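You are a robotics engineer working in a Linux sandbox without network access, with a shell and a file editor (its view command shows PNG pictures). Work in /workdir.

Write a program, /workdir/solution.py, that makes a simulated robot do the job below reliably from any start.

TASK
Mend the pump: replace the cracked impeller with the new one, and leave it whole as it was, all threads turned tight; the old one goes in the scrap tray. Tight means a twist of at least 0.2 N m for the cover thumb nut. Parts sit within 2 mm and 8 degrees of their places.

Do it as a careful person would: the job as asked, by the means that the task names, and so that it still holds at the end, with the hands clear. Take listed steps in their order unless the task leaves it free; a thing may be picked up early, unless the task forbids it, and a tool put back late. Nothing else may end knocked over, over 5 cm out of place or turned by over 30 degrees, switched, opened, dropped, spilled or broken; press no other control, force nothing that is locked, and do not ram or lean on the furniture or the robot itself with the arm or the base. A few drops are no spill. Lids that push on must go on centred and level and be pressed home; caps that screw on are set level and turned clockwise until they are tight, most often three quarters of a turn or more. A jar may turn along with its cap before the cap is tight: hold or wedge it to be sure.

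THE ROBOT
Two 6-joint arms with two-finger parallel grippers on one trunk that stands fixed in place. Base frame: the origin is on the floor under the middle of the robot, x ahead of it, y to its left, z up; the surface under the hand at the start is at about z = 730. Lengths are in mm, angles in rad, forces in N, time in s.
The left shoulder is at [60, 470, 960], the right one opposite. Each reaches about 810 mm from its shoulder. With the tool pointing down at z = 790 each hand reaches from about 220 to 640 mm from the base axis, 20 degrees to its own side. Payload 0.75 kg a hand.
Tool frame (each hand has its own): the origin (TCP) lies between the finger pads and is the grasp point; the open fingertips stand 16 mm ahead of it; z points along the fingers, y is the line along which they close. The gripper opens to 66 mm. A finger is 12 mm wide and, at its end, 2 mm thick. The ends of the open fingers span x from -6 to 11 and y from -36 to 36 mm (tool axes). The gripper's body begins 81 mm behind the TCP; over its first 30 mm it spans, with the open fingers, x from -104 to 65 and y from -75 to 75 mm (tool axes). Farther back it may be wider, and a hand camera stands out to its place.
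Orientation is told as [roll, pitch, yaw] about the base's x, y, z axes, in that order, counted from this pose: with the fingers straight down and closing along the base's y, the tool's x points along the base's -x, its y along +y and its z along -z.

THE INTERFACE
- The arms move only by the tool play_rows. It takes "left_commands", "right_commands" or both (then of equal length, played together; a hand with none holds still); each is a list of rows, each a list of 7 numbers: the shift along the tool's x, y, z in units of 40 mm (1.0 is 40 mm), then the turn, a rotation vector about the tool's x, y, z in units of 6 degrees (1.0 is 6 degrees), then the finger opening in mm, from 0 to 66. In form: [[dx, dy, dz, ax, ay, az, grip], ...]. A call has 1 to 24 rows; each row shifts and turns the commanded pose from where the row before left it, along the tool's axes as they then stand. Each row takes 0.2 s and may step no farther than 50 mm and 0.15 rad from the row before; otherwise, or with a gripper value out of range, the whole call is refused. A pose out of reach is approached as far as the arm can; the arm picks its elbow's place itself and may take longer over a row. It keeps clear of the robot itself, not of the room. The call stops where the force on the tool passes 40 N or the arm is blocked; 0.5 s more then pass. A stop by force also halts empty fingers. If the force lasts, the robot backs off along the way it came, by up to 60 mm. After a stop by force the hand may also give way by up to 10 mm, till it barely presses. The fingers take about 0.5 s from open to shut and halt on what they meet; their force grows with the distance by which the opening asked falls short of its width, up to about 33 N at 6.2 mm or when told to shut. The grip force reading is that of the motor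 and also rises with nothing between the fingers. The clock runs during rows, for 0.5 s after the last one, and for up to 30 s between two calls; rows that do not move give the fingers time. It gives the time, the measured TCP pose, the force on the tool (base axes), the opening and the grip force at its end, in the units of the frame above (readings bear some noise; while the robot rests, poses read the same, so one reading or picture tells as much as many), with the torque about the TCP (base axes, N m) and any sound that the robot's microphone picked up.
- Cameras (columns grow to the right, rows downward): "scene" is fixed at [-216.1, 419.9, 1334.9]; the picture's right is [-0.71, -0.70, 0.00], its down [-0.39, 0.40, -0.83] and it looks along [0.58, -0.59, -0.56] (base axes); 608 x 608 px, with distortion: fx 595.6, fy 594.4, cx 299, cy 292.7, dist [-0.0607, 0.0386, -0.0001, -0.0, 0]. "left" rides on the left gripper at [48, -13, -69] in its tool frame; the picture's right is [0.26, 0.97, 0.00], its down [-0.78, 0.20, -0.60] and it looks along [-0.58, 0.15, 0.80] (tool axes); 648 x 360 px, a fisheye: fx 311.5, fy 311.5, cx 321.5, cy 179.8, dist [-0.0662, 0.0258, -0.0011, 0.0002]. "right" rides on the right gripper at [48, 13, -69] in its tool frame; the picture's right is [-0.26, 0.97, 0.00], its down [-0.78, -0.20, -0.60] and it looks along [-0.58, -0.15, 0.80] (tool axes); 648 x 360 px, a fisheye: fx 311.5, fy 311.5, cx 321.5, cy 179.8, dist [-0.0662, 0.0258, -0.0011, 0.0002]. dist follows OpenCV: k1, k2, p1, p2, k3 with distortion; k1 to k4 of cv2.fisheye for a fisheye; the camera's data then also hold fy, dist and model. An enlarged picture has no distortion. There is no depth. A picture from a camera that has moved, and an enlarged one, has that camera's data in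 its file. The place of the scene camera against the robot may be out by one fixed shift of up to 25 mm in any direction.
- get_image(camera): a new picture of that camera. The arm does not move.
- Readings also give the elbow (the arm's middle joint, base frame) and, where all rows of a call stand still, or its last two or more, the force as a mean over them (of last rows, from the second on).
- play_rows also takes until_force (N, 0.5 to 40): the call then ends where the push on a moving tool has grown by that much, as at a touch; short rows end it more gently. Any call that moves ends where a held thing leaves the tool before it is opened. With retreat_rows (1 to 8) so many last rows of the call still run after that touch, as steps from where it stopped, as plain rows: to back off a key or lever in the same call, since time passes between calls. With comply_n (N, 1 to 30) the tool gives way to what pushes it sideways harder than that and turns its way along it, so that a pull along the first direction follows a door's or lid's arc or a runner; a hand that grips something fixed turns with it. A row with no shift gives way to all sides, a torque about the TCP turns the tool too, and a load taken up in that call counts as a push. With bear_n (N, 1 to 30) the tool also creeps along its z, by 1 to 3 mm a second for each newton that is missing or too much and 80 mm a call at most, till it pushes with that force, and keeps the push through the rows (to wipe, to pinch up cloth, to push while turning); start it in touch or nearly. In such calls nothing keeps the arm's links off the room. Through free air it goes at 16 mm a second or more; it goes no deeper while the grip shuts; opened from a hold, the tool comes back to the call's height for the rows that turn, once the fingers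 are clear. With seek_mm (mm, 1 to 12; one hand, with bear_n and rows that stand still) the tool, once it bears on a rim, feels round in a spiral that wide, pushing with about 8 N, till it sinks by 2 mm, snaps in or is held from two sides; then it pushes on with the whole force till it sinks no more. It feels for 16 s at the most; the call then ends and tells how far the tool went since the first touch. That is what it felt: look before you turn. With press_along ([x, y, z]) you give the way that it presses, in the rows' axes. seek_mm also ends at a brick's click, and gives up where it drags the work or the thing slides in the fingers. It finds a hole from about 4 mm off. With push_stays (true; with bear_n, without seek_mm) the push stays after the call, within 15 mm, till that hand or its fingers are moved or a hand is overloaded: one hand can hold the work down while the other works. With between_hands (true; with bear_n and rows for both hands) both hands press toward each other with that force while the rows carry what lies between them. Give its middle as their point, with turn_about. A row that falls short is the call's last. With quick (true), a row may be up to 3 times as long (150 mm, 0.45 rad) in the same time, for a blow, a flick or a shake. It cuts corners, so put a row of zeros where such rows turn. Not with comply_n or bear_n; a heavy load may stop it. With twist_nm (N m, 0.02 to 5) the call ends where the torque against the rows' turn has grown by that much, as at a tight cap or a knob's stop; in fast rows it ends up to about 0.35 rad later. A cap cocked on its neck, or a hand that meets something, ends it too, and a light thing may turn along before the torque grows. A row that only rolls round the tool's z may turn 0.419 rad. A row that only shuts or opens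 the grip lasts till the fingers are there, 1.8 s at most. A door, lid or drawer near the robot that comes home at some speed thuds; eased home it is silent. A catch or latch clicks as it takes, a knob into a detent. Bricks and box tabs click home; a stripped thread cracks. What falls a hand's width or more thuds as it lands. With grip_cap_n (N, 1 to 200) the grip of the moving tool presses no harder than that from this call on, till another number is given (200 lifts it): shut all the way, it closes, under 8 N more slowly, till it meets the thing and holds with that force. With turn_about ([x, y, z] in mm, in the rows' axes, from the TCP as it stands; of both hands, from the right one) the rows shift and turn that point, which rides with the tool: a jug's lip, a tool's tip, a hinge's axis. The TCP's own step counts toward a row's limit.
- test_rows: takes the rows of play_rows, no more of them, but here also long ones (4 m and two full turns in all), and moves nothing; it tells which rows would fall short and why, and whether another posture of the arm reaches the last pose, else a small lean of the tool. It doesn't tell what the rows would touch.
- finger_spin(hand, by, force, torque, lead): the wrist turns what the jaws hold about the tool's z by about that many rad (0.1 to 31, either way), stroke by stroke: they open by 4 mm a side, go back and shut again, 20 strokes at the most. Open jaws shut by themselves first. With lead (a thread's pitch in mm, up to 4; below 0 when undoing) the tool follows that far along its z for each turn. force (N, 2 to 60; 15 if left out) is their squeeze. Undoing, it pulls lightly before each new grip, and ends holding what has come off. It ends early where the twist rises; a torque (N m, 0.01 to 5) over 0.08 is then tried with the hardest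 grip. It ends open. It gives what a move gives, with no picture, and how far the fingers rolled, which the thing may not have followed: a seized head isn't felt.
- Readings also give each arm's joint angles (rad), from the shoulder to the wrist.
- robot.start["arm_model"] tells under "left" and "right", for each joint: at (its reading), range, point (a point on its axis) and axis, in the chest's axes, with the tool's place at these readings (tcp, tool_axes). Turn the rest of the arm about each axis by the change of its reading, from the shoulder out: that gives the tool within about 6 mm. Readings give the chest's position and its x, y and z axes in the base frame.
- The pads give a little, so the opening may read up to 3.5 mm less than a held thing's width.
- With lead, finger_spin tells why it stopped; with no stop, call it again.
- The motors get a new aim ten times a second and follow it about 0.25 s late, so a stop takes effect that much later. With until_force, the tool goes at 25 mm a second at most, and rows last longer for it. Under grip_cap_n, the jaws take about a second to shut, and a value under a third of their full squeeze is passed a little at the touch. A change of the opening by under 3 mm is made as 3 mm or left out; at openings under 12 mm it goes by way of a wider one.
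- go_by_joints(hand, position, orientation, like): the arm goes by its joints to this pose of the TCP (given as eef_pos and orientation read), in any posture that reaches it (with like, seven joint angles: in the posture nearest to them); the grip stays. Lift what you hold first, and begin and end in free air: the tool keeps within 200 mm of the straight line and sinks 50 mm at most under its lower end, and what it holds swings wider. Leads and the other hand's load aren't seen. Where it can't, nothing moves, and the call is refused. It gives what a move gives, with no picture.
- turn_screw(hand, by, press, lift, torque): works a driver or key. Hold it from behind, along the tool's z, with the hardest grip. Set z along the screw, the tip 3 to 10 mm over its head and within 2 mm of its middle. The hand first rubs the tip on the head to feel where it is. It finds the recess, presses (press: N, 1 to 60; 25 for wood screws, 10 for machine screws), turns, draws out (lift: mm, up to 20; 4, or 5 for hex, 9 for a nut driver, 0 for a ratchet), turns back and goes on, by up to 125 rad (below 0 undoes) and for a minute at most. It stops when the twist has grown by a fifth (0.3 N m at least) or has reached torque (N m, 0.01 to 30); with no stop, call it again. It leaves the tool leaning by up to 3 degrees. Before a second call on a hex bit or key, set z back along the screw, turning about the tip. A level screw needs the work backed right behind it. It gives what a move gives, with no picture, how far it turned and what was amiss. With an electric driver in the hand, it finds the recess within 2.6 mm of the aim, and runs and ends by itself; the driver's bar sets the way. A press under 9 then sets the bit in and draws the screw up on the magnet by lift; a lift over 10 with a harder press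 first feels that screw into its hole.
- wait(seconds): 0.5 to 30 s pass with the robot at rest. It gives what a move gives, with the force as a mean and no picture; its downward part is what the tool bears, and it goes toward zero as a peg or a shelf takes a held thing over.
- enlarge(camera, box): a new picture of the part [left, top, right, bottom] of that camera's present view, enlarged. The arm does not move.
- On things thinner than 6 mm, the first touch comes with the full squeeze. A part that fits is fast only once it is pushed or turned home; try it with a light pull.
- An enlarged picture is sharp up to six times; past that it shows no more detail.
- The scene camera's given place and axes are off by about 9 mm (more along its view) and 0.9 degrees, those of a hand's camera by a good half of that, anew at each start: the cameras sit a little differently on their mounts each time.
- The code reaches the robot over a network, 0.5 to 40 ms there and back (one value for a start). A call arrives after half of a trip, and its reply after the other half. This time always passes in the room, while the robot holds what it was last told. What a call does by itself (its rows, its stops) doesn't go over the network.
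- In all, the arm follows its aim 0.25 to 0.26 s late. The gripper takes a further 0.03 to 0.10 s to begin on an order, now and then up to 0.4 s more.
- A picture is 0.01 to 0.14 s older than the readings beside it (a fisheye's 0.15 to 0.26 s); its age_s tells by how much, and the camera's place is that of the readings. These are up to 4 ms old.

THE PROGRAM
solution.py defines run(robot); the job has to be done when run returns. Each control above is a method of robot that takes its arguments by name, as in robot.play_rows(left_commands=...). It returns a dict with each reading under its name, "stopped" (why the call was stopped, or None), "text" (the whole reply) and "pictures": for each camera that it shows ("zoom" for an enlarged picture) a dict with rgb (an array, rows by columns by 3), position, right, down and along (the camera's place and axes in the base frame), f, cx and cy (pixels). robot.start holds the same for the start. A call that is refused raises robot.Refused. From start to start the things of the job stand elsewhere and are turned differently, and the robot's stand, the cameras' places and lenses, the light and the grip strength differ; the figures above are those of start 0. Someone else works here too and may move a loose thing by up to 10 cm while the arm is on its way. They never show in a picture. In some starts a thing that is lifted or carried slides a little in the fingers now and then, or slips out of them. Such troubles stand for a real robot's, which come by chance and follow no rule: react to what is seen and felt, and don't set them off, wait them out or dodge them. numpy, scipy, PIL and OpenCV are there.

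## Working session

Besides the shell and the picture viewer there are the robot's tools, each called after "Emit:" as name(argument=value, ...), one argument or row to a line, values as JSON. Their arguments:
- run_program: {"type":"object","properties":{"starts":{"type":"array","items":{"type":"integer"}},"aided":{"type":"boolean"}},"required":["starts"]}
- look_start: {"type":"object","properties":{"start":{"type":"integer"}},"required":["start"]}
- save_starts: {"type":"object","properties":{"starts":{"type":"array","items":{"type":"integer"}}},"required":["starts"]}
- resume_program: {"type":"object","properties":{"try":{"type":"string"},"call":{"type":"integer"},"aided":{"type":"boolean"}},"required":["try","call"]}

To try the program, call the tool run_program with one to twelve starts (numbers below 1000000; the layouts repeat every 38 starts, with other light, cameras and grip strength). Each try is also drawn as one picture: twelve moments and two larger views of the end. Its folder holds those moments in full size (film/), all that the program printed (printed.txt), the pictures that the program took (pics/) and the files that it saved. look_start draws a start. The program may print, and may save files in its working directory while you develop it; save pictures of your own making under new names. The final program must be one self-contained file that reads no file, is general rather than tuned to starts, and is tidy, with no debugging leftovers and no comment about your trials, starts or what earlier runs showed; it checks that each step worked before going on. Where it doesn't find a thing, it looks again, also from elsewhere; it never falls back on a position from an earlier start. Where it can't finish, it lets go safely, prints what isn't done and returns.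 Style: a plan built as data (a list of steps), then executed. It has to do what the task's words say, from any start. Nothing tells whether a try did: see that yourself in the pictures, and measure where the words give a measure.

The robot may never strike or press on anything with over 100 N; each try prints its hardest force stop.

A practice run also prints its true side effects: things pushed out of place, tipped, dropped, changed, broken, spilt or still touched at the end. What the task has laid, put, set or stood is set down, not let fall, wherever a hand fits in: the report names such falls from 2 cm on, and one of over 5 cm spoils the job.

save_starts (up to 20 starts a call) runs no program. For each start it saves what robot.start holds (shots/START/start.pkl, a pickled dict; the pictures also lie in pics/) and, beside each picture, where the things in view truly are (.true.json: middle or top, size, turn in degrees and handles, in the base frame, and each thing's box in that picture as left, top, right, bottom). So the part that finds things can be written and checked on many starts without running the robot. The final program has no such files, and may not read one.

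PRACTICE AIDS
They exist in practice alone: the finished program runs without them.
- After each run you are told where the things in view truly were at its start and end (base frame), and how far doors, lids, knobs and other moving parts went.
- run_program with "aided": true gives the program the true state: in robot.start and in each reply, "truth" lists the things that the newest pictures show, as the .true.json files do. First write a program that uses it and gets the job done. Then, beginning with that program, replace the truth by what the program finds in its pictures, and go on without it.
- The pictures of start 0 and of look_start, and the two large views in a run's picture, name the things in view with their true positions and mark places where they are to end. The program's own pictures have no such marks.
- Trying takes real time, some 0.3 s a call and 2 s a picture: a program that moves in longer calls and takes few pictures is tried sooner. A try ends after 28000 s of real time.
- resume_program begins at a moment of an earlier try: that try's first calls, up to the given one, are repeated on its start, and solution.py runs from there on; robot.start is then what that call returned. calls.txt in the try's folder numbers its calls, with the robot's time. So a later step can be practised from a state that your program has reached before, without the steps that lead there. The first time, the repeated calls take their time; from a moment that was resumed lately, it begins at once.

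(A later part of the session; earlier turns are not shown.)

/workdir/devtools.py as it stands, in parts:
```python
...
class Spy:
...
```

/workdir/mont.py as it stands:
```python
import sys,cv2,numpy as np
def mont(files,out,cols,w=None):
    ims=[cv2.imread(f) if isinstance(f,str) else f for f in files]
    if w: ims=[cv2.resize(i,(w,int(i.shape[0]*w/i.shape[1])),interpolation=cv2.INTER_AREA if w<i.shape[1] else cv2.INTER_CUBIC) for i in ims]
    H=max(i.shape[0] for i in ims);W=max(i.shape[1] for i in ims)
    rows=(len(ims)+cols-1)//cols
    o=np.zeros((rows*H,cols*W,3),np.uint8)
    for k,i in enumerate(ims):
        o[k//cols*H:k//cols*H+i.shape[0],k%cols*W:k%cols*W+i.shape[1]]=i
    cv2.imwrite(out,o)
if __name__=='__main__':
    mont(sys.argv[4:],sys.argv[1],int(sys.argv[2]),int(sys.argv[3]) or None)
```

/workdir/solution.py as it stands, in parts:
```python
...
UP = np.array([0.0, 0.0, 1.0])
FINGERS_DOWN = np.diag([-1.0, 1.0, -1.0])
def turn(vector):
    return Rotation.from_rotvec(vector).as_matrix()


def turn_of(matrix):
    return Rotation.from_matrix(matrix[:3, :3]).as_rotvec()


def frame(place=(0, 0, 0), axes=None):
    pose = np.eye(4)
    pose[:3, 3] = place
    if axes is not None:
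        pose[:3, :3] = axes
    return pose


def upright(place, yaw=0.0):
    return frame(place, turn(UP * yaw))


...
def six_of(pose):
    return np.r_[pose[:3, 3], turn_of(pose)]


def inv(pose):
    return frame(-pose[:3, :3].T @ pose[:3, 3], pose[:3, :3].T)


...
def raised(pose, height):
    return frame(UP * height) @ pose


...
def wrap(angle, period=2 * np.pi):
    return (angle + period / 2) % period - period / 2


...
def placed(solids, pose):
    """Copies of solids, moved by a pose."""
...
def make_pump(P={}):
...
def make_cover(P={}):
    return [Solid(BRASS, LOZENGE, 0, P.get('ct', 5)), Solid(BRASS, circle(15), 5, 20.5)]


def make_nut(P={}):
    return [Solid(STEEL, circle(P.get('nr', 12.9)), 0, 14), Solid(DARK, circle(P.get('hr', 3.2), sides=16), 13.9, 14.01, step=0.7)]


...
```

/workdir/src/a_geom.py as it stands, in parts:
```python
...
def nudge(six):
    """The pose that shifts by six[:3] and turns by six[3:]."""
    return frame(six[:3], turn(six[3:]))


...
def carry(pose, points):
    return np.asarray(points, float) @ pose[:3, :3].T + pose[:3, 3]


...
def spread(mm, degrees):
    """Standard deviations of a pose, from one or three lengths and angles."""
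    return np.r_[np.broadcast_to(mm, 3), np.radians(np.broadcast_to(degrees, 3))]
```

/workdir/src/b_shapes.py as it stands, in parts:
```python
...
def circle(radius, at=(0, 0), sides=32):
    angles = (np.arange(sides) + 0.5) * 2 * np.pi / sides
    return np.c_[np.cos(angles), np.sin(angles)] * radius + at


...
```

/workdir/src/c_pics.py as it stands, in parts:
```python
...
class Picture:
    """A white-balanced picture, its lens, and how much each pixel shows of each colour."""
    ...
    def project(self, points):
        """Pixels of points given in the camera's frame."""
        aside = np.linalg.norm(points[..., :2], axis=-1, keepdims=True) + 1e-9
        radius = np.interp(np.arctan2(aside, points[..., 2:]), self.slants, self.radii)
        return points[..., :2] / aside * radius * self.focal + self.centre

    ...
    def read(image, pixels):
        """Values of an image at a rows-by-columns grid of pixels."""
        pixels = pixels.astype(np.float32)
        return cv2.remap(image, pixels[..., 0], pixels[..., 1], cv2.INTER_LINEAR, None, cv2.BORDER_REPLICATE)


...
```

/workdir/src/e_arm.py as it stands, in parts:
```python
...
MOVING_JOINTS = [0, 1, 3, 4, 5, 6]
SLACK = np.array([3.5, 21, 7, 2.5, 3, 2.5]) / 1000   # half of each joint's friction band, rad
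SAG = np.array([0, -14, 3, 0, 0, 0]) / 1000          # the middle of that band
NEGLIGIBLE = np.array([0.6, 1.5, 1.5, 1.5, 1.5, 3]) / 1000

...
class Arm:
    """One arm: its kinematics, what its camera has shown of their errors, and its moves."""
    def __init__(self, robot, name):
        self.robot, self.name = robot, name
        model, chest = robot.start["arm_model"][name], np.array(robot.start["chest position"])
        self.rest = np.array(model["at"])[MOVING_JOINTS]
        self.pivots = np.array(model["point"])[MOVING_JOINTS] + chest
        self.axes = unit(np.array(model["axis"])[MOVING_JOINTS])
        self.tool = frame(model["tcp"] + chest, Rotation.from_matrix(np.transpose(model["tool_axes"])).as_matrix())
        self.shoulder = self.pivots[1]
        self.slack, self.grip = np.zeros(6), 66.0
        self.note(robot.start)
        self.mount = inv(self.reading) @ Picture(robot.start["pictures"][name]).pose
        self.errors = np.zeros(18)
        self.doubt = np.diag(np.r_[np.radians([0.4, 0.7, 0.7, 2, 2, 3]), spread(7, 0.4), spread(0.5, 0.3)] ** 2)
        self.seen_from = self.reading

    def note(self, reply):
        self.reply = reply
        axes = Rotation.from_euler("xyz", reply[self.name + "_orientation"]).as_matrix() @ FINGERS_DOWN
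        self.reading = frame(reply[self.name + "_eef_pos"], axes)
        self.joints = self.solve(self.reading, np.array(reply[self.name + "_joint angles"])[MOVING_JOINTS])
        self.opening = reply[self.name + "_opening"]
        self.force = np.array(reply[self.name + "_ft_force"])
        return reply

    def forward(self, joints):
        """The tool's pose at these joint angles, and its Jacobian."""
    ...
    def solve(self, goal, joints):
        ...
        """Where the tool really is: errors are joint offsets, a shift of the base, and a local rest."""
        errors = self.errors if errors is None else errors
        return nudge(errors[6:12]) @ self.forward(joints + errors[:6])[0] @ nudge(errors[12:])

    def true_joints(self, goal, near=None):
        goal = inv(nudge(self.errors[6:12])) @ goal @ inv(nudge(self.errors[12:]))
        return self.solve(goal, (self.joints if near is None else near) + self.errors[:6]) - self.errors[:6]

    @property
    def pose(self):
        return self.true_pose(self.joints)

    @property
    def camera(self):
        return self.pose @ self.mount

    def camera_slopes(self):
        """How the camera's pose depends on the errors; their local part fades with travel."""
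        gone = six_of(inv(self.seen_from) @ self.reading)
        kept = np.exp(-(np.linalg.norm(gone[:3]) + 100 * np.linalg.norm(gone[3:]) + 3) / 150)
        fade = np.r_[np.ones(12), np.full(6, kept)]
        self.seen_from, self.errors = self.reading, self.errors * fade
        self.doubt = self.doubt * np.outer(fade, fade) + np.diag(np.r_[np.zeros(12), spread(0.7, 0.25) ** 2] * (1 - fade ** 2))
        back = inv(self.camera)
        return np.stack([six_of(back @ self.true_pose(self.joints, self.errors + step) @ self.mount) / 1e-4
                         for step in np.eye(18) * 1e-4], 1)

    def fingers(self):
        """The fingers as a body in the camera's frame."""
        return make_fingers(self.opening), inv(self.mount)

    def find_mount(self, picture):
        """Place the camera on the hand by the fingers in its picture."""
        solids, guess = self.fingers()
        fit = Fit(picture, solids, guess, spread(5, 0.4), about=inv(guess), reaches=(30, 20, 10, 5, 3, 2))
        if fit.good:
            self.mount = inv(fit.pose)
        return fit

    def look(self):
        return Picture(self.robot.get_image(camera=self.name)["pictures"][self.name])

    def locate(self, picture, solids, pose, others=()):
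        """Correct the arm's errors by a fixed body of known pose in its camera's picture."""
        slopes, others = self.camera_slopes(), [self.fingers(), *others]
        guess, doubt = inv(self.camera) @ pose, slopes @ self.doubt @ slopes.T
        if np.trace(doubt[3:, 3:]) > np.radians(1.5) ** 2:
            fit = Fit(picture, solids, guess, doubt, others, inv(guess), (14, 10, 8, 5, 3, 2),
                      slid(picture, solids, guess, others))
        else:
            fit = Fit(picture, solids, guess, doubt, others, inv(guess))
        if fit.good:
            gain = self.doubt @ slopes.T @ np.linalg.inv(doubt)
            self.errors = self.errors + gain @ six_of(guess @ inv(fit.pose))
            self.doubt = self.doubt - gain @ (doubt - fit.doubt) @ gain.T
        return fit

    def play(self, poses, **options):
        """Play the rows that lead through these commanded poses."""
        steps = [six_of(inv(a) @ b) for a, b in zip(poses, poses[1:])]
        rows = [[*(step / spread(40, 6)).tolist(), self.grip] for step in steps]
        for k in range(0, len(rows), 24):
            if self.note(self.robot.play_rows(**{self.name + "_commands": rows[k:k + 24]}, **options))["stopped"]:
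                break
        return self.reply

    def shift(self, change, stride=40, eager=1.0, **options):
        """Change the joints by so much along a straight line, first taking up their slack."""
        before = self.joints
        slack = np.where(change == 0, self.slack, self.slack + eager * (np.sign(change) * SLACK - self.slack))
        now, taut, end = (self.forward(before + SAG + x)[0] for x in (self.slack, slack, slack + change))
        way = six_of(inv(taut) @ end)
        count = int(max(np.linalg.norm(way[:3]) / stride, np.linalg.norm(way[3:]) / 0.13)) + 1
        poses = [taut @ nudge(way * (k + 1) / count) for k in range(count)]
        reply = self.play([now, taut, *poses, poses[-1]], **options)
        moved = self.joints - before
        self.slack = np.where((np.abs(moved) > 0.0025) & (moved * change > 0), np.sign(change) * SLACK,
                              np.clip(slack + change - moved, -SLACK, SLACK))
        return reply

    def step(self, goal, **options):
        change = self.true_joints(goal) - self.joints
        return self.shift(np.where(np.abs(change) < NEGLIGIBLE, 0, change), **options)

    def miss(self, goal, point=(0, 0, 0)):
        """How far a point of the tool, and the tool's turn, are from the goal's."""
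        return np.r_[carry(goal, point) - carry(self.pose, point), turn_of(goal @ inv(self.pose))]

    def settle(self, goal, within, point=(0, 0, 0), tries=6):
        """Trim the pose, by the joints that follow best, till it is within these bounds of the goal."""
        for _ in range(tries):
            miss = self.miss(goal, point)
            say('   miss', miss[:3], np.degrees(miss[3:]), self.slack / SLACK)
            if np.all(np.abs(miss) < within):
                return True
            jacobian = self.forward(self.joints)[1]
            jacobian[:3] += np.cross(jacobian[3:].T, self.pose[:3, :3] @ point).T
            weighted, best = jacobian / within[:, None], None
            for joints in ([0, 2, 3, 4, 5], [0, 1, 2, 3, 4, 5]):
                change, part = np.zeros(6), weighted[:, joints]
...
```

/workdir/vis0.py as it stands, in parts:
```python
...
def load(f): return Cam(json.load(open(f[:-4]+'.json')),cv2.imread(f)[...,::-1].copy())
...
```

```bash
cd /workdir && cat runs/013_start0/dev.txt
```

```text
left 0.9788855599519036 [ 42.21 -11.8  -64.74]
right 0.9866327742502298 [ 44.53  11.97 -75.91]
loc 0.75 438 [-2.98 -4.91 -4.65] [ 0.63 -1.8  -4.14]
loc 0.78 270 [1.17 0.36 1.2 ] [-0.21 -0.16  0.3 ]
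loc 0.72 587 [-0.58 -0.76  0.09] [ 0.32  0.05 -0.04]
loc 0.76 573 [-0.61 -0.08 -0.03] [0.02 0.03 0.05]
   miss [ 0.12 -0.85 -0.41] [-0.18 -0.3  -0.03] [-1.  1.  1.  1. -1. -1.]
   miss [ 0.32 -1.25  0.4 ] [-0.22 -0.34  0.09] [ 0.87  0.97  0.89 -1.   -1.    1.  ]
   miss [-0.84  0.43  0.86] [ 0.17  0.02 -0.02] [ 1.    0.92 -0.58 -1.   -1.    1.  ]
   miss [-0.32 -0.98  0.68] [-0.5   0.13 -0.14] [ 1.    0.89 -0.98 -1.    1.    1.  ]
   miss [ 0.39 -0.35  0.58] [-0.31 -0.   -0.14] [-0.7   0.93 -1.    1.    1.   -1.  ]
loc 0.75 653 [ 0.21 -0.09  0.61] [ 0.06 -0.05 -0.04]
at 21.1 nut in tool [2.2  0.62 9.8 ] yaw -1.197 slack [-2.45 19.52 -7.    2.5   3.   -2.5 ] F [-4.5, 5.5, 0.2] M [-0.07, -0.13, 0.0] 43.9 0.0 None
relaxed 22.1 nut in tool [2.85 1.33 9.68] yaw -1.197 slack [0. 0. 0. 0. 0. 0.] F [-1.3, 0.6, -2.0] M [-0.07, -0.14, 0.0] 43.9 0.0 None
peek 0.7 657 nut in tool (seen) [2.87 0.98 9.2 ] (read) [2.85 1.33 9.68] [ 0.04 -0.14  0.04]
shut 23.2 nut in tool [ 2.57 -0.18 10.11] yaw -1.199 slack [0. 0. 0. 0. 0. 0.] F [1.9, -1.6, -0.1] M [-0.03, 0.2, -0.03] 24.8 33.6 None
peek 0.71 530 nut in tool (seen) [ 2.94 -0.07  9.09] (read) [ 2.57 -0.18 10.11] [ 0.2  -0.17 -0.09]
undo 24.1 nut in tool [ 2.58 -0.15 10.11] yaw -1.181 slack [-0.01 -7.95  7.63 -0.28 -5.12 12.93] F [5.8, -4.7, -0.1] M [0.1, 0.35, -0.08] 24.8 33.3 None
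undo 25.0 nut in tool [ 2.69 -0.17 10.02] yaw -1.157 slack [ -0.82 -13.45   7.21   0.84  -0.95  18.47] F [7.9, -10.3, 0.7] M [0.26, 0.22, -0.16] 24.8 33.0 None
undo 25.7 nut in tool [ 2.75  0.   10.12] yaw -1.124 slack [ -2.2  -17.4    7.27   2.27   2.61  15.22] F [8.3, -10.7, -5.3] M [0.13, -0.04, -0.18] 24.8 33.3 None
undo 26.5 nut in tool [ 2.78  0.05 10.13] yaw -1.094 slack [ -3.11 -19.58   4.39   1.12   7.97  16.99] F [8.9, -11.3, -7.6] M [0.14, -0.02, -0.16] 24.8 32.9 None
undo 27.2 nut in tool [ 2.84 -0.   10.13] yaw -1.064 slack [ -3.02 -20.47  -0.63  -2.61   7.58  17.71] F [6.8, -9.3, -9.0] M [0.13, -0.03, -0.13] 24.8 32.8 None
undo 27.9 nut in tool [ 2.82  0.01 10.03] yaw -1.022 slack [ -2.7  -21.74  -5.33  -4.47   8.17   5.52] F [4.9, -7.7, -7.9] M [0.17, 0.28, -0.04] 24.8 33.5 None
undo 28.7 nut in tool [ 2.84  0.07 10.13] yaw -0.993 slack [ -2.6  -20.48 -11.25  -4.22  10.47   6.22] F [1.8, -4.5, -13.0] M [-0.05, 0.17, -0.02] 24.8 33.3 None
undo 29.5 nut in tool [ 2.9   0.02 10.13] yaw -0.965 slack [ -3.18 -20.16  -9.57  -3.07   8.6    7.15] F [2.6, -4.2, -12.3] M [-0.03, 0.11, -0.06] 24.8 33.4 None
undo 31.2 nut in tool [ 2.61  0.52 10.73] yaw -0.186 slack [ -4.85 -12.51 -15.75  -1.63  15.02   6.92] F [-2.2, 2.5, -16.0] M [-0.29, -0.14, -0.06] 24.8 33.1 None
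undo 33.0 nut in tool [ 2.62  0.55 11.01] yaw 0.59 slack [ -4.53  -5.5  -11.24   1.78  12.34  11.42] F [0.3, -1.7, -5.4] M [0.01, -0.29, -0.04] 24.8 33.1 None
undo 34.7 nut in tool [ 2.58  0.78 11.  ] yaw 1.37 slack [-1.92 -7.32  1.09 -2.03  2.16 16.39] F [3.3, -4.0, 0.4] M [-0.19, -0.3, -0.08] 24.8 33.0 None
undo 36.5 nut in tool [ 2.51  0.78 11.12] yaw 2.15 slack [ -0.22 -11.82   3.99   2.12   4.24  11.02] F [9.1, -10.1, 0.0] M [0.24, 0.08, -0.05] 24.8 33.2 None
peek 0.65 236 nut in tool (seen) [ 2.49 -0.07 10.39] (read) [ 2.51  0.78 11.12] [ 0.23 -0.06 -1.16]
pull 38.0 nut in tool [ 2.76  0.3  13.47] yaw 2.159 slack [  0.51 -21.    -7.    -0.1    3.     2.5 ] F [6.0, -6.9, -24.6] M [-0.25, -0.2, 0.02] 24.8 33.4 None
unpull 38.7 nut in tool [ 2.89  0.36 13.67] yaw 2.159 slack [ 0. -0.  0.  0. -0.  0.] F [11.0, -10.3, -18.6] M [0.22, 0.16, -0.01] 24.8 32.9 None
open 39.6 nut in tool [ 0.87  3.14 26.3 ] yaw 2.161 slack [ 0. -0.  0.  0. -0.  0.] F [5.5, -6.8, -2.4] M [0.02, -0.01, 0.0] 35.7 0.0 None
back 46.9 nut in tool [5.79 0.94 9.93] yaw -1.895 slack [ -2.49  14.    -4.6   -0.31   4.89 -12.15] F [3.7, -3.3, -1.5] M [-0.04, 0.03, 0.02] 35.7 0.0 None
   miss [3.42 0.21 1.07] [ 0.06 -0.04 -0.28] [-0.71  0.67 -0.66 -0.12  1.63 -4.86]
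   miss [0.72 0.35 0.82] [ 0.23  0.43 -0.  ] [-1.    0.66 -1.   -1.   -1.   -1.  ]
   miss [ 1.97 -0.17  0.45] [0.14 0.11 0.23] [-1.    0.71 -1.    1.    1.   -1.  ]
   miss [ 0.17 -0.89  0.16] [ 0.22  0.02 -0.11] [-1.    0.66 -1.   -0.03 -1.   -0.91]
   miss [0.01 0.37 0.12] [0.37 0.36 0.23] [ 1.    0.68 -1.   -1.   -1.   -0.34]
relaxed 52.3 nut in tool [ 3.61  0.68 10.94] yaw -1.906 slack [0. 0. 0. 0. 0. 0.] F [-0.4, 0.3, -3.4] M [-0.11, -0.17, -0.03] 35.7 0.0 None
peek 0.77 391 nut in tool (seen) [ 3.31  0.15 11.11] (read) [ 3.61  0.68 10.94] [-0.13  0.04 -0.28]
shut 53.5 nut in tool [ 3.82  0.1  11.55] yaw -1.904 slack [0. 0. 0. 0. 0. 0.] F [4.1, -6.0, -0.8] M [0.36, 0.12, -0.06] 24.5 33.2 None
undo 55.2 nut in tool [ 4.3   0.2  11.84] yaw -1.129 slack [ -3.17  14.22 -10.88  -6.94   9.66  11.72] F [-5.3, 3.4, -7.0] M [-0.3, -0.12, -0.09] 24.5 32.9 None
undo 57.0 nut in tool [ 4.22  0.24 11.83] yaw -0.347 slack [ -4.19  25.85 -12.5   -5.12  16.31  10.14] F [-4.4, 2.4, -1.8] M [-0.19, -0.27, -0.07] 24.5 32.9 None
undo 58.7 nut in tool [ 4.62  0.47 12.21] yaw 0.437 slack [-2.55 24.41 -8.42 -0.79 13.93  6.61] F [-0.2, -1.0, -0.4] M [-0.07, -0.3, -0.01] 24.5 32.9 None
undo 60.5 nut in tool [ 4.57  0.74 12.1 ] yaw 1.217 slack [ 0.43 18.53  1.73  1.37  2.31 10.11] F [4.5, -6.0, 6.4] M [0.37, 0.09, -0.09] 24.5 32.4 None
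undo 62.2 nut in tool [ 4.27  0.86 12.2 ] yaw 1.993 slack [ 7.52 17.27  4.97  2.44 -1.   13.57] F [6.6, -5.2, 4.3] M [0.26, 0.19, -0.06] 24.5 33.4 None
peek 0.68 238 nut in tool (seen) [ 4.07 -0.02 11.52] (read) [ 4.27  0.86 12.2 ] [ 0.39 -0.15 -1.11]
pull 63.7 nut in tool [ 3.83  0.17 13.27] yaw 2.009 slack [  3.5  -21.    -7.     2.06   3.    -2.5 ] F [11.9, -11.9, -26.8] M [-0.21, -0.24, 0.09] 24.5 33.1 None
unpull 64.4 nut in tool [ 3.94  0.37 13.57] yaw 2.007 slack [ 0. -0. -0.  0. -0. -0.] F [9.1, -8.6, -22.9] M [0.16, 0.07, 0.14] 24.5 32.8 None
open 65.3 nut in tool [ 0.44  3.5  32.32] yaw 2.001 slack [ 0. -0. -0.  0. -0. -0.] F [2.2, -3.1, -3.1] M [-0.13, -0.13, -0.02] 36.4 0.1 None
back 72.8 nut in tool [ 4.8  -1.35 11.92] yaw -1.907 slack [-0.57  9.3  11.61 -4.14 -8.13  3.75] F [1.4, -2.0, -1.8] M [-0.11, -0.16, -0.04] 36.4 0.0 None
   miss [ 1.74  2.01 -0.93] [ 0.11 -0.24  0.41] [-0.16  0.44  1.66 -1.66 -2.71  1.5 ]
   miss [ 1.67  1.17 -1.  ] [-0.08 -0.41  0.53] [-1.   0.4  1.  -1.  -1.   1. ]
   miss [ 0.01  0.47 -0.92] [-0.03 -0.16  0.35] [-0.91  0.43  1.   -1.   -1.    1.  ]
relaxed 75.8 nut in tool [ 2.83 -0.94 12.04] yaw -1.9 slack [0. 0. 0. 0. 0. 0.] F [2.1, -1.3, -3.1] M [-0.12, -0.16, 0.0] 36.4 0.2 None
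peek 0.68 391 nut in tool (seen) [ 2.55 -1.15 12.17] (read) [ 2.83 -0.94 12.04] [-0.02  0.01 -0.33]
shut 76.9 nut in tool [ 2.57  0.17 12.02] yaw -1.899 slack [0. 0. 0. 0. 0. 0.] F [2.3, -3.4, 0.0] M [0.17, -0.01, -0.01] 24.8 32.6 None
undo 78.7 nut in tool [ 2.91  0.16 12.36] yaw -1.132 slack [  0.01  13.38 -14.01  -1.79  10.01  12.84] F [-1.5, 3.2, -2.5] M [0.28, 0.18, -0.06] 24.8 33.1 None
undo 80.4 nut in tool [ 3.16  0.01 12.63] yaw -0.345 slack [ -5.01  26.33 -10.43   0.79   8.13   4.88] F [-7.5, 7.7, 0.7] M [-0.08, -0.23, -0.03] 24.8 33.2 None
undo 82.2 nut in tool [ 3.44  0.43 12.61] yaw 0.43 slack [-3.66 24.89 -7.86  2.72  7.55 12.45] F [-4.7, 5.3, 0.9] M [0.17, -0.28, -0.09] 24.8 33.5 None
undo 83.9 nut in tool [ 3.36  0.72 12.79] yaw 1.215 slack [-1.88 18.14  5.02  1.22 -5.06  9.94] F [-1.7, 3.2, 1.0] M [-0.31, -0.17, -0.06] 24.8 32.6 None
undo 85.6 nut in tool [ 3.03  0.97 12.72] yaw 2.0 slack [ 1.77 17.26  5.56  0.79 -0.32  5.71] F [1.4, -1.6, 5.2] M [-0.02, 0.05, -0.02] 24.8 32.8 None
peek 0.61 235 nut in tool (seen) [ 3.04 -0.01 11.55] (read) [ 3.03  0.97 12.72] [ 0.39 -0.07 -1.76]
pull 87.1 nut in tool [ 2.79  0.2  15.56] yaw 2.003 slack [ -0.44 -21.    -7.     2.5    3.    -0.9 ] F [5.4, -5.4, -26.4] M [-0.21, -0.17, 0.04] 24.8 33.2 None
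unpull 87.9 nut in tool [ 2.98  0.52 15.7 ] yaw 2.002 slack [ 0. -0.  0.  0. -0. -0.] F [10.0, -10.5, -11.1] M [0.3, 0.25, -0.06] 24.8 32.9 None
open 88.8 nut in tool [ 1.67  3.79 26.59] yaw 2.002 slack [ 0. -0.  0.  0. -0. -0.] F [3.3, -1.1, -3.3] M [-0.13, -0.14, -0.06] 35.7 0.1 None
back 96.1 nut in tool [ 6.1  -1.85 13.35] yaw -1.905 slack [-2.88 16.6   3.89 -5.73  0.44  0.16] F [3.5, -5.2, -0.4] M [0.06, 0.03, 0.03] 35.7 0.0 None
   miss [ 2.8   2.9  -2.38] [ 0.53 -0.02  0.29] [-0.82  0.79  0.56 -2.29  0.15  0.06]
   miss [2.73 1.   0.91] [0.43 0.36 0.23] [-1.    0.81  1.   -1.   -1.    1.  ]
   miss [ 0.22 -1.53  0.54] [0.41 0.2  0.34] [-1.    0.84 -0.82 -1.    1.   -1.  ]
   miss [-1.81  1.42 -2.22] [ 0.84  0.37 -0.06] [ 1.    0.79 -1.   -1.   -1.    1.  ]
   miss [0.79 0.32 0.5 ] [ 0.65  0.43 -0.06] [ 1.    0.86  1.   -1.   -1.    1.  ]
   miss [ 1.34 -0.13 -0.37] [0.4  0.24 0.06] [-0.79  0.87 -1.   -1.    1.   -0.32]
relaxed 103.7 nut in tool [ 1.67 -1.63 13.91] yaw -1.904 slack [0. 0. 0. 0. 0. 0.] F [5.9, -7.0, -2.3] M [0.14, 0.08, -0.01] 35.7 0.0 None
peek 0.68 390 nut in tool (seen) [ 2.2  -0.36 12.6 ] (read) [ 1.67 -1.63 13.91] [ 0.42  0.33 -0.18]
shut 104.7 nut in tool [ 1.9  -0.01 14.51] yaw -1.904 slack [0. 0. 0. 0. 0. 0.] F [2.7, -5.1, -0.1] M [0.19, -0.03, -0.04] 24.1 32.6 None
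undo 106.6 nut in tool [ 2.14 -0.26 14.86] yaw -1.12 slack [  0.54  31.18 -13.22   1.89   6.18   1.31] F [-7.0, 8.0, -0.8] M [0.01, -0.19, -0.08] 24.1 32.8 None
undo 108.3 nut in tool [ 2.35 -0.03 14.93] yaw -0.34 slack [ -1.95  32.39 -12.62   2.01   4.33   2.87] F [-6.2, 7.6, 0.5] M [0.09, -0.28, -0.08] 24.1 32.8 None
undo 110.1 nut in tool [ 2.74  0.31 15.01] yaw 0.435 slack [-3.18 27.87 -4.19  0.59 -3.82  9.06] F [-9.4, 11.0, 1.9] M [0.11, -0.25, -0.06] 24.1 33.0 None
undo 111.8 nut in tool [ 2.74  0.93 14.99] yaw 1.215 slack [ -3.02  20.98  13.91   0.2  -16.1    9.12] F [-2.4, 3.2, 10.1] M [0.11, -0.06, -0.06] 24.1 33.2 None
undo 113.5 nut in tool [ 2.29  1.15 14.94] yaw 2.004 slack [-1.63 24.31  7.23 -0.87 -3.54  0.84] F [3.0, -2.6, 9.6] M [0.3, 0.16, -0.08] 24.1 32.8 None
peek 0.56 239 nut in tool (seen) [ 2.34  0.01 14.28] (read) [ 2.29  1.15 14.94] [ 0.17 -0.04 -1.5 ]
pull 115.0 nut in tool [ 1.95  0.09 16.71] yaw 2.006 slack [ -2.9  -21.    -7.    -1.56   3.    -2.16] F [5.4, -7.8, -26.8] M [-0.24, -0.19, 0.05] 24.1 32.8 None
unpull 115.8 nut in tool [ 2.07  0.4  16.82] yaw 2.008 slack [-0. -0.  0. -0. -0. -0.] F [5.4, -8.0, -14.5] M [-0.07, 0.18, 0.03] 24.1 33.3 None
open 116.7 nut in tool [ 1.04  3.74 27.39] yaw 2.006 slack [-0. -0.  0. -0. -0. -0.] F [2.6, -5.0, -3.2] M [0.04, -0.02, -0.01] 36.0 0.1 None
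back 124.0 nut in tool [ 2.52 -0.9  13.07] yaw -1.904 slack [ 2.47 15.36  4.98  0.51  0.72  1.42] F [3.3, -4.6, -0.2] M [0.19, 0.06, -0.02] 36.0 0.2 None
   miss [-0.26  0.85 -2.07] [0.34 0.23 0.23] [0.71 0.73 0.71 0.2  0.24 0.57]
   miss [-0.68  0.43 -2.08] [0.26 0.33 0.23] [-0.55  0.74  1.    1.   -1.    1.  ]
   miss [-0.99  0.34 -2.08] [0.31 0.34 0.23] [-0.33  0.75  1.    1.   -1.    1.  ]
   miss [ 0.12 -0.33  0.53] [0.45 0.26 0.  ] [ 0.78  0.74  1.    1.   -1.    1.  ]
relaxed 128.1 nut in tool [ 1.68  0.18 10.48] yaw -1.902 slack [0. 0. 0. 0. 0. 0.] F [3.5, -4.2, -4.2] M [-0.15, -0.06, 0.01] 36.0 0.0 None
peek 0.65 396 nut in tool (seen) [ 1.2   0.57 10.1 ] (read) [ 1.68  0.18 10.48] [-0.35  0.17 -0.71]
shut 129.3 nut in tool [ 1.81  0.09 10.59] yaw -1.902 slack [0. 0. 0. 0. 0. 0.] F [6.4, -8.6, -1.1] M [0.36, 0.1, -0.07] 24.8 33.0 None
undo 131.0 nut in tool [ 2.2   0.1  10.75] yaw -1.12 slack [  1.8   17.14 -16.73  -1.58  15.33   3.35] F [-4.1, 3.5, -4.9] M [-0.07, -0.01, 0.0] 24.8 32.6 None
undo 132.8 nut in tool [ 2.55  0.08 11.01] yaw -0.34 slack [-2.31 21.86 -8.56  2.66  5.14 -1.99] F [-4.5, 5.4, 0.0] M [-0.01, -0.29, -0.06] 24.8 33.3 None
undo 134.6 nut in tool [ 2.69  0.45 11.4 ] yaw 0.44 slack [-3.66 21.08 -5.62  1.09  3.09  3.31] F [-3.9, 4.8, -0.1] M [-0.06, -0.16, -0.01] 24.8 33.3 None
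undo 136.3 nut in tool [ 2.65  0.84 11.29] yaw 1.22 slack [-1.29 14.8   8.12 -4.04 -4.14  8.11] F [1.7, -4.3, 4.2] M [0.17, -0.02, -0.06] 24.8 33.7 None
undo 138.1 nut in tool [ 2.4   0.86 11.32] yaw 2.004 slack [ 0.58  8.53  3.91  0.91  4.56 -2.01] F [6.4, -8.8, 0.1] M [0.19, 0.14, -0.05] 24.8 33.0 None
peek 0.55 237 nut in tool (seen) [ 2.31  0.23 10.95] (read) [ 2.4   0.86 11.32] [ 0.1  -0.01 -1.67]
pull 139.5 nut in tool [ 2.14  0.24 13.19] yaw 2.006 slack [  0.64 -21.    -7.    -1.9    3.    -2.5 ] F [6.5, -8.8, -26.4] M [-0.23, -0.17, 0.04] 24.8 32.7 None
unpull 140.3 nut in tool [ 2.32  0.37 13.5 ] yaw 2.006 slack [ 0. -0.  0. -0. -0. -0.] F [8.2, -12.6, -23.0] M [0.19, 0.06, 0.06] 24.8 33.4 None
open 141.2 nut in tool [ 0.76  4.73 30.89] yaw 1.997 slack [ 0. -0.  0. -0. -0. -0.] F [2.4, -2.9, -3.2] M [-0.12, -0.12, 0.02] 35.7 0.1 None
back 148.6 nut in tool [ 3.13 -0.96 13.15] yaw -1.897 slack [ 1.58 13.63  8.45 -0.44 -4.61 -5.96] F [3.5, -4.6, -1.3] M [-0.01, -0.01, 0.01] 35.7 0.0 None
   miss [ 0.28  1.11 -2.16] [ 0.21  0.07 -0.17] [ 0.45  0.65  1.21 -0.18 -1.54 -2.39]
   miss [-0.75  0.38 -2.16] [0.04 0.26 0.  ] [-0.66  0.63  1.   -1.   -1.   -1.  ]
   miss [-0.65 -0.49 -0.95] [0.19 0.13 0.12] [-0.3   0.66  1.    1.   -1.   -1.  ]
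relaxed 151.6 nut in tool [ 1.62  0.51 10.96] yaw -1.9 slack [0. 0. 0. 0. 0. 0.] F [0.2, -3.0, -3.6] M [-0.14, -0.15, -0.04] 35.7 0.2 None
peek 0.66 395 nut in tool (seen) [ 1.57  0.38 11.39] (read) [ 1.62  0.51 10.96] [ 0.    0.01 -0.2 ]
shut 152.8 nut in tool [ 1.72  0.2  11.17] yaw -1.9 slack [0. 0. 0. 0. 0. 0.] F [3.6, -4.9, -4.6] M [0.05, 0.17, 0.01] 24.1 32.7 None
```

```bash
cd /workdir && cat > dv.py <<'EOF'
import glob,json,pickle,sys,copy,time
from mont import mont
def say(*a): pass
for f in sorted(glob.glob('src/[a-y]_*.py')): exec(compile(open(f).read(),f,'exec'))
np.set_printoptions(precision=2,suppress=True,linewidth=200)
def loadraw(f):
    d=json.load(open(f[:-4]+'.json')); d['rgb']=cv2.imread(f)[...,::-1].copy(); return d
def loadpic(f):
    d=loadraw(f); p=Picture(d); p.raw=d['rgb']; return p
def loadlog(d):
    f=open(d+'/log.pkl','rb'); L=[]
    while True:
        try: e=pickle.load(f)
        except Exception: break
        L+= e if isinstance(e,list) else [e]
    return L
class FakeRobot:
    def __init__(s,d,L=None):
        s.start=dict((L or loadlog(d))[0]['r']); s.start['pictures']={h:loadraw(f'{d}/pics/000_{h}.png') for h in('left','right','scene')}
shifted=placed
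def draw(p,fits,sc=2,box=None):
    im=cv2.resize(p.raw[...,::-1],None,fx=sc,fy=sc,interpolation=cv2.INTER_CUBIC)
    for f in fits:
        if not hasattr(f,'misses'): continue
        px=p.project(carry(f.pose,f.edges.points))
        for q,m,c in zip(px,f.misses,f.clear):
            cv2.circle(im,tuple(np.round(((q+.5)*sc-.5)*16).astype(int)),16,(0,255,0) if c>.25 and abs(m)<1.2 else (255,0,255),-1,cv2.LINE_AA,4)
    if box: im=im[box[1]*sc:box[3]*sc,box[0]*sc:box[2]*sc]
    return im
def classim(p):
    pal=np.array([[160,160,160],[0,200,255],[255,80,0],[0,0,255],[0,0,0],[0,0,0]],np.float32)
    return (p.colours@pal).clip(0,255).astype(np.uint8)
EOF
cat > an3.py <<'EOF'
from dv import *
import matplotlib; matplotlib.use('Agg'); import matplotlib.pyplot as plt
def series(d,h):
    L=loadlog(d); a=Arm(FakeRobot(d,L),h); cmd=a.reading.copy(); out=[]
    for e in L[1:]:
        if e['name']!='play_rows': continue
        if h+'_commands' not in e['kw']: continue
        for row in e['kw'][h+'_commands']: cmd=cmd@nudge(np.array(row[:6])*spread(40,6))
        a.note(e['r']); J=a.forward(a.joints)[1]
        w=np.r_[np.array(e['r'][h+'_ft_force'])/1000,e['r'][h+'_moment']]
        out.append(np.r_[a.solve(cmd,a.joints)-a.joints,J.T@w,np.linalg.norm(a.reading[:2,3]-a.shoulder[:2])])
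    return np.array(out)
fig,ax=plt.subplots(2,3,figsize=(16,9))
for d,h in(('runs/013_start0','left'),('runs/009_start11','left'),('runs/009_start2','left'),('runs/009_start2','right'),('runs/010_start2','left'),('runs/007_start0','right'),('runs/007_start0','left')):
    try: S=series(d,h)
    except Exception as ex: print(d,h,repr(ex)); continue
    if len(S)<5: continue
    print(d,h,len(S),S[:,12].min(),S[:,12].max())
    for j in range(6):
        ax.flat[j].plot(S[:,j]*1000,S[:,6+j],'.',label=d[5:]+h); k=np.polyfit(S[:,j],S[:,6+j],1); print('   ',j,k,np.std(S[:,6+j]-np.polyval(k,S[:,j])))
ax.flat[0].legend(); plt.tight_layout(); plt.savefig('v/m.png',dpi=80)
EOF
python3 an3.py
```

```text
Traceback (most recent call last):
  File "/workdir/an3.py", line 2, in <module>
    import matplotlib; matplotlib.use('Agg'); import matplotlib.pyplot as plt
    ^^^^^^^^^^^^^^^^^
ModuleNotFoundError: No module named 'matplotlib'
```

```bash
cd /workdir && cat >> dv.py <<'EOF'
def plot(series,size=(520,400),title=''):
    im=np.full((size[1],size[0],3),255,np.uint8); A=np.vstack([np.c_[x,y] for x,y in series]); lo,hi=A.min(0),A.max(0); hi=np.maximum(hi,lo+1e-9)
    f=lambda p:(int(45+(p[0]-lo[0])/(hi[0]-lo[0])*(size[0]-60)),int(size[1]-25-(p[1]-lo[1])/(hi[1]-lo[1])*(size[1]-45)))
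    for k in(0,1):
        st=10**np.floor(np.log10((hi[k]-lo[k])/2)); st*=1 if (hi[k]-lo[k])/st<10 else 2
        for v in np.arange(np.ceil(lo[k]/st),hi[k]/st)*st:
            a,b=(lo.copy(),hi.copy()); a[k]=b[k]=v; cv2.line(im,f(a),f(b),(120,)*3 if abs(v)<1e-9 else (225,)*3)
            cv2.putText(im,'%g'%round(v,5),(f(a)[0]-10,size[1]-8) if k==0 else (2,f(a)[1]+4),0,.38,(0,0,0))
    C=[(255,0,0),(0,140,0),(0,0,255),(200,0,200),(0,160,200),(0,0,0),(160,160,0),(100,100,255)]
    for i,(x,y) in enumerate(series):
        for p in zip(x,y): cv2.circle(im,f(p),2,C[i%8],-1)
    cv2.putText(im,title,(50,13),0,.45,(0,0,0)); return im
EOF
python3 - <<'EOF'
s=open('/workdir/an3.py').read()
s=s.replace("import matplotlib; matplotlib.use('Agg'); import matplotlib.pyplot as plt\n","").replace("fig,ax=plt.subplots(2,3,figsize=(16,9))","ser=[[] for j in range(6)]")
s=s.replace("ax.flat[j].plot(S[:,j]*1000,S[:,6+j],'.',label=d[5:]+h)","ser[j].append((S[:,j]*1000,S[:,6+j]))")
s=s.replace("ax.flat[0].legend(); plt.tight_layout(); plt.savefig('v/m.png',dpi=80)","mont([plot(x,title=str(j)) for j,x in enumerate(ser)],'v/m.png',3)")
open('/workdir/an3.py','w').write(s)
EOF
python3 an3.py
```

```text
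runs/013_start0 left 95 460.98514075835465 473.65955073237996
    0 [-81.68  -0.02] 0.31931004227361004
    1 [-130.22   -1.11] 2.0347589883585706
    2 [-221.17    0.66] 1.2793908293949825
    3 [-32.51   0.09] 0.13318833136723227
    4 [-42.93  -0.61] 1.2281899307612127
    5 [-5.24 -0.01] 0.038119615589659595
runs/009_start11 left 127 564.6258407122366 581.1065048680836
    0 [-33.27   0.05] 0.30618816090120504
    1 [20.95  0.61] 1.4710614114942802
    2 [-31.03   0.05] 2.754465399015569
    3 [-8.49 -0.06] 0.10992665923359657
    4 [-35.88  -0.46] 2.4398727181596542
    5 [-2.36  0.  ] 0.0206914954145229
runs/009_start2 left 127 564.0735501687701 581.289910457768
    0 [-39.91   0.05] 0.3213230417314054
    1 [5.3  0.17] 1.3213503381127611
    2 [-42.04   0.14] 2.193380043682613
    3 [-9.15 -0.06] 0.12153878880823618
    4 [ 5.19 -0.38] 1.9902869227306985
    5 [-2.68 -0.  ] 0.022600914382696697
runs/009_start2 right 127 436.61196731193706 458.4501063365566
    0 [-42.55   0.02] 0.22521955370793403
    1 [-26.13   0.01] 0.7962351010788634
    2 [-215.6     0.82] 1.4212021207648988
    3 [-9.06 -0.03] 0.10719319572450575
    4 [-103.31   -0.53] 1.2127449755106532
    5 [-1.59  0.01] 0.03397406955165821
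runs/010_start2 left 91 247.3939570806045 573.4950566482679
    0 [-17.57   0.01] 0.3252873686444099
    1 [28.16  0.52] 1.1975563318502493
    2 [-89.58  -0.34] 2.623756917280599
    3 [-15.6  -0.1] 0.11985075746276734
    4 [99.28 -0.39] 2.227250909443481
    5 [-1.93 -0.  ] 0.022520605237341156
runs/007_start0 right 39 224.851439844178 588.4333437187257
    0 [-26.32  -0.05] 0.23335608725463355
    1 [24.53  0.68] 1.020523359708732
    2 [-183.94   -0.54] 1.723212954734021
    3 [ 3.57 -0.04] 0.08968943627366924
    4 [125.41  -0.18] 1.7900440322971878
    5 [-1.47  0.  ] 0.02334696702514074
runs/007_start0 left 39 228.48695805231424 512.5202922811935
    0 [-43.98  -0.07] 0.25500961986431464
    1 [-7.69  0.23] 0.9389169443410437
    2 [-204.89    0.35] 1.1227609196935202
    3 [-5.74  0.02] 0.13092857810592443
    4 [28.3   0.04] 1.2063881755282997
    5 [-1.62  0.  ] 0.02328201854843341
```

View /workdir/v/m.png

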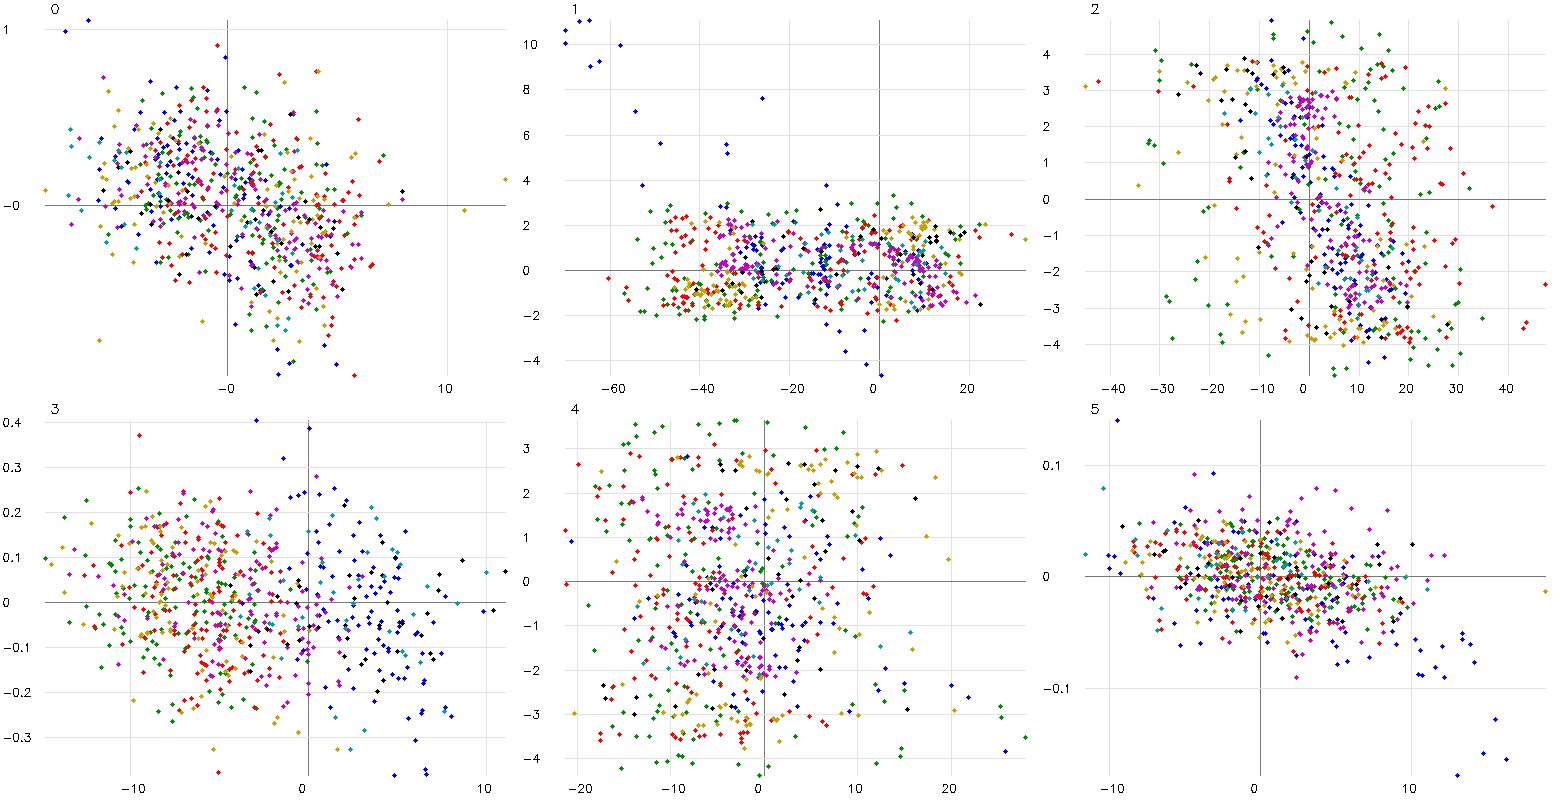

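```bash
cd /workdir && python3 - <<'EOF'
s=open('src/e_arm.py').read()
s=s.replace('''SLACK = np.array([3.5, 21, 7, 2.5, 3, 2.5]) / 1000   # half of each joint's friction band, rad
SAG = np.array([0, -14, 3, 0, 0, 0]) / 1000          # the middle of that band
''','''LAGS = np.array([[-4, -34, -5, -3, -4, -3], [4, 11, 11, 3, 3, 3]]) / 1000   # by joint, turning either way
''')
s=s.replace('''        self.slack, self.grip = np.zeros(6), 66.0
        self.note(robot.start)
''','''        self.lags, self.grip = LAGS.copy(), 66.0
        self.note(robot.start)
        self.command = self.reading
''')
i=s.index('    def play(')
s=s[:i]+'''    @property
    def lag(self):
        """How far each joint's command lies beyond the joint."""
        return self.solve(self.command, self.joints) - self.joints

    def play(self, poses, grips=None, **options):
        """Command these poses, a row each."""
        for k in range(0, len(poses), 24):
            rows = []
            for n, pose in enumerate(poses[k:k + 24], k):
                step = six_of(inv(self.command) @ pose)
                self.command, self.grip = pose, float(grips[n]) if grips else self.grip
                rows.append([*np.round(step / spread(40, 6), 6).tolist(), self.grip])
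            if self.note(self.robot.play_rows(**{self.name + "_commands": rows}, **options))["stopped"]:
                self.command = self.reading
                return False
        return True

    def line(self, start, end, stride=40):
        """Poses on a straight way between two sets of joint angles."""
        a, b = self.forward(start)[0], self.forward(end)[0]
        count = int(np.linalg.norm(b[:3, 3] - a[:3, 3]) / stride) + 1
        while True:
            poses = [frame(a[:3, 3] + (b[:3, 3] - a[:3, 3]) * k, self.forward(start + (end - start) * k)[0][:3, :3])
                     for k in np.linspace(0, 1, count + 1)]
            if all(np.linalg.norm(turn_of(inv(p) @ q)) < 0.145 for p, q in zip(poses, poses[1:])):
                return poses[1:]
            count += 1

    def shift(self, change, stride=40, eager=1.0, learn=True, **options):
        """Change the joints by so much along a straight line, first taking up their friction."""
        before, lag, ways = self.joints, self.lag, (change > 0).astype(int)
        short = self.lags[ways, range(6)] - lag
        taut = before + lag + eager * np.where(short * change > 0, short, 0) if eager < 1 else \\
            before + lag + np.where(change == 0, 0, short)
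        poses = self.line(before + lag, taut) + self.line(taut, taut + change, stride)
        done = self.play(poses + poses[-1:], **options)
        if done and learn:
            followed = (self.joints - before) * np.sign(change) > 0.004
            self.lags[ways, range(6)] += 0.6 * followed * (self.lag - self.lags[ways, range(6)])
        return done

    def step(self, goal, **options):
        joints = self.true_joints(goal)
        change = np.r_[joints[:5], wrap(joints[5])] - self.joints
        return self.shift(np.where(np.abs(change) < NEGLIGIBLE, 0, change), **options)

    def miss(self, goal, point=(0, 0, 0)):
        """How far a point of the tool, and the tool's turn, are from the goal's."""
        return np.r_[carry(goal, point) - carry(self.pose, point), turn_of(goal @ inv(self.pose))]

    def settle(self, goal, within, point=(0, 0, 0), tries=6):
        """Trim the pose, by the joints that follow best, till it is within these bounds of the goal."""
        for _ in range(tries):
            miss = self.miss(goal, point)
            say('   miss', miss[:3], np.degrees(miss[3:]), self.lag * 1000)
            if np.all(np.abs(miss) < within):
                return True
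            jacobian = self.forward(self.joints)[1]
            jacobian[:3] += np.cross(jacobian[3:].T, self.pose[:3, :3] @ point).T
            weighted = jacobian / within[:, None]
            for joints in ([0, 2, 3, 4, 5], [0, 1, 2, 3, 4, 5]):
                change, part = np.zeros(6), weighted[:, joints]
                change[joints] = np.linalg.solve(part.T @ part + 200 * np.eye(len(joints)), part.T @ (miss / within))
                if np.all(np.abs(miss - jacobian @ change) < 0.6 * within):
                    break
            self.shift(np.where(np.abs(change) < NEGLIGIBLE / 2, 0, 0.8 * change), eager=0.6)
        return bool(np.all(np.abs(self.miss(goal, point)) < within))

    def slack_pose(self):
        """The command that leaves the joints without tension."""
        return self.forward(self.joints + self.lags.mean(0))[0]

    def relax(self):
        return self.play(self.line(self.joints + self.lag, self.joints + self.lags.mean(0)))

    def squeeze(self, opening, **options):
        return self.play([self.command], [opening], **options)

    def azimuth(self, place):
        return np.arctan2(place[1] - self.shoulder[1], place[0] - self.shoulder[0])


'''
open('src/e_arm.py','w').write(s)
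EOF
cat > x2.py <<'EOF'
def down(place,yaw,lean=0.0):
    return frame(place,turn(UP*yaw)@turn([0,-lean,0])@FINGERS_DOWN)
def rolls(pose,angle,step=0.41):
    n=int(abs(angle)/step)+1
    return [pose@upright((0,0,0),-angle*(k+1)/n) for k in range(n)]
def run(robot):
    robot=Spy(robot)
    T={t['name']:t for t in robot.start['truth']}
    W=frame((*T['pump cover']['centre'][:2],730))
    M=make_pump()+placed(make_cover(),frame((0,0,80)))
    L,R=Arm(robot,'left'),Arm(robot,'right')
    for a in(L,R):
        f=a.find_mount(Picture(robot.start['pictures'][a.name])); say(a.name,f.support,a.mount[:3,3])
    R.step(down((280,-350,1050),0))
    a=L; n=[0]; a.grip=44
    def loc(M):
        p=a.look(); before=a.pose; f=a.locate(p,M,W); n[0]+=1; draw(p,[f],f'fit{n[0]:02d}')
        d=six_of(inv(before)@a.pose); say('loc',round(f.support,2),int(f.seen),d[:3],np.degrees(d[3:]))
    def st(tag):
        r=a.reply; say(tag,r['time_s'],'nut in tool',carry(inv(a.pose),nut),'roll',round(a.joints[5],3),'lag',(a.lag*1000).round(),'F',r['left_ft_force'],'M',r['left_moment'],r['left_opening'],r['left_finger_force'],r['stopped'])
    P=np.array([0.4,0,11.])
    def at(h,y): return down(nut+UP*h,az+y)@frame(-P)
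    for side in(1,-1):
        M2=M+sum([placed(make_nut(),frame((0,s*54,85))) for s in((-1,1) if side==1 else(-1,))],[])
        nut=carry(W,(0,54*side,92)); az=a.azimuth(nut)
        a.step(down(carry(W,(0,0,190))-50*np.array([np.cos(az),np.sin(az),0]),az)); loc(M2)
        a.step(at(50,0)); loc(M2)
        a.step(at(30,-1.2)); loc(M2)
        g=at(0,-1.2); a.step(g,stride=10); a.settle(g,spread((.7,.7,1.2),1),P); loc(M2); st('at')
        say(a.lags*1000)
        y=-1.2; turns=0
        for stroke in range(20):
            base=a.slack_pose()
            a.play([base,base],[a.grip,0]); st('shut'); z=a.pose[2,3]
            up=a.forward(a.joints+np.where(a.true_joints(raised(a.pose,5))>a.joints,a.lags[1],a.lags[0]))[0]
            up=raised(a.slack_pose(),16)
            a.play([up]+rolls(up,2.8-y)); turns+=(2.8-y)/6.283; st(f'rolled {turns:.2f}')
            if a.pose[2,3]>z+5: break
            base=a.slack_pose(); back=rolls(base,-5.6); y=-2.8
            a.play([base,base]+back,[0,36]+[36]*len(back)); st('back')
            if stroke%3==2: a.look()
            a.settle(at(turns,y),spread((1.5,1.5,3),1.5),P)
        a.look()
        a.step(raised(a.pose,30),stride=10); st('lifted'); a.look()
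        spot=carry(W,(-90,side*40+40,7)); nut=spot; az=a.azimuth(nut)
        a.step(at(140,0)); a.look(); a.step(at(25,0)); a.step(at(-3,0),stride=5,learn=False); st('down'); a.relax(); a.squeeze(44); a.look(); a.step(at(140,0))
    nut=carry(W,(0,0,93)); az=a.azimuth(nut); a.grip=50
    a.step(at(60,0)); loc(M)
    for b in([224,40,424,240],[324,40,524,240]): robot.enlarge(camera='left',box=b)
    a.step(at(30,0)); loc(M)
    g=at(2,0); a.step(g,stride=10); a.settle(g,spread((.7,.7,1.2),1),P); a.relax(); a.squeeze(0); st('shut'); a.look()
    a.step(at(15,0),stride=3); st('up'); a.step(at(50,0),stride=10); st('up'); a.look()
    nut=carry(W,(0,-150,13)); az=a.azimuth(nut); 
    a.step(at(150,0,)) if 0 else None
    R.grip=66; a.step(raised(a.pose,40)); a.step(frame((-60,200,0))@a.pose); a.look()
    a=R; az=a.azimuth(W[:3,3]); rad=np.array([np.cos(az),np.sin(az),0]); O=make_pump()
    for back,h,lean in((70,200,0),(50,150,0),(30,130,0),(70,120,.3),(0,130,-.0)):
        a.step(down(carry(W,(0,0,h))-back*rad,az,lean)); loc(O)
        p=Picture(robot.start['pictures']['right']); c=p.project(carry(inv(a.camera),carry(W,(0,0,80))))
        robot.enlarge(camera='right',box=[int(c[0]-80),max(0,int(c[1]-80)),int(c[0]+80),max(0,int(c[1]-80))+160])
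EOF
cat src/[a-e]_*.py devtools.py x2.py > solution.py; python3 -c "import solution"; rm -f dev.txt
```

```text
(no output)
```

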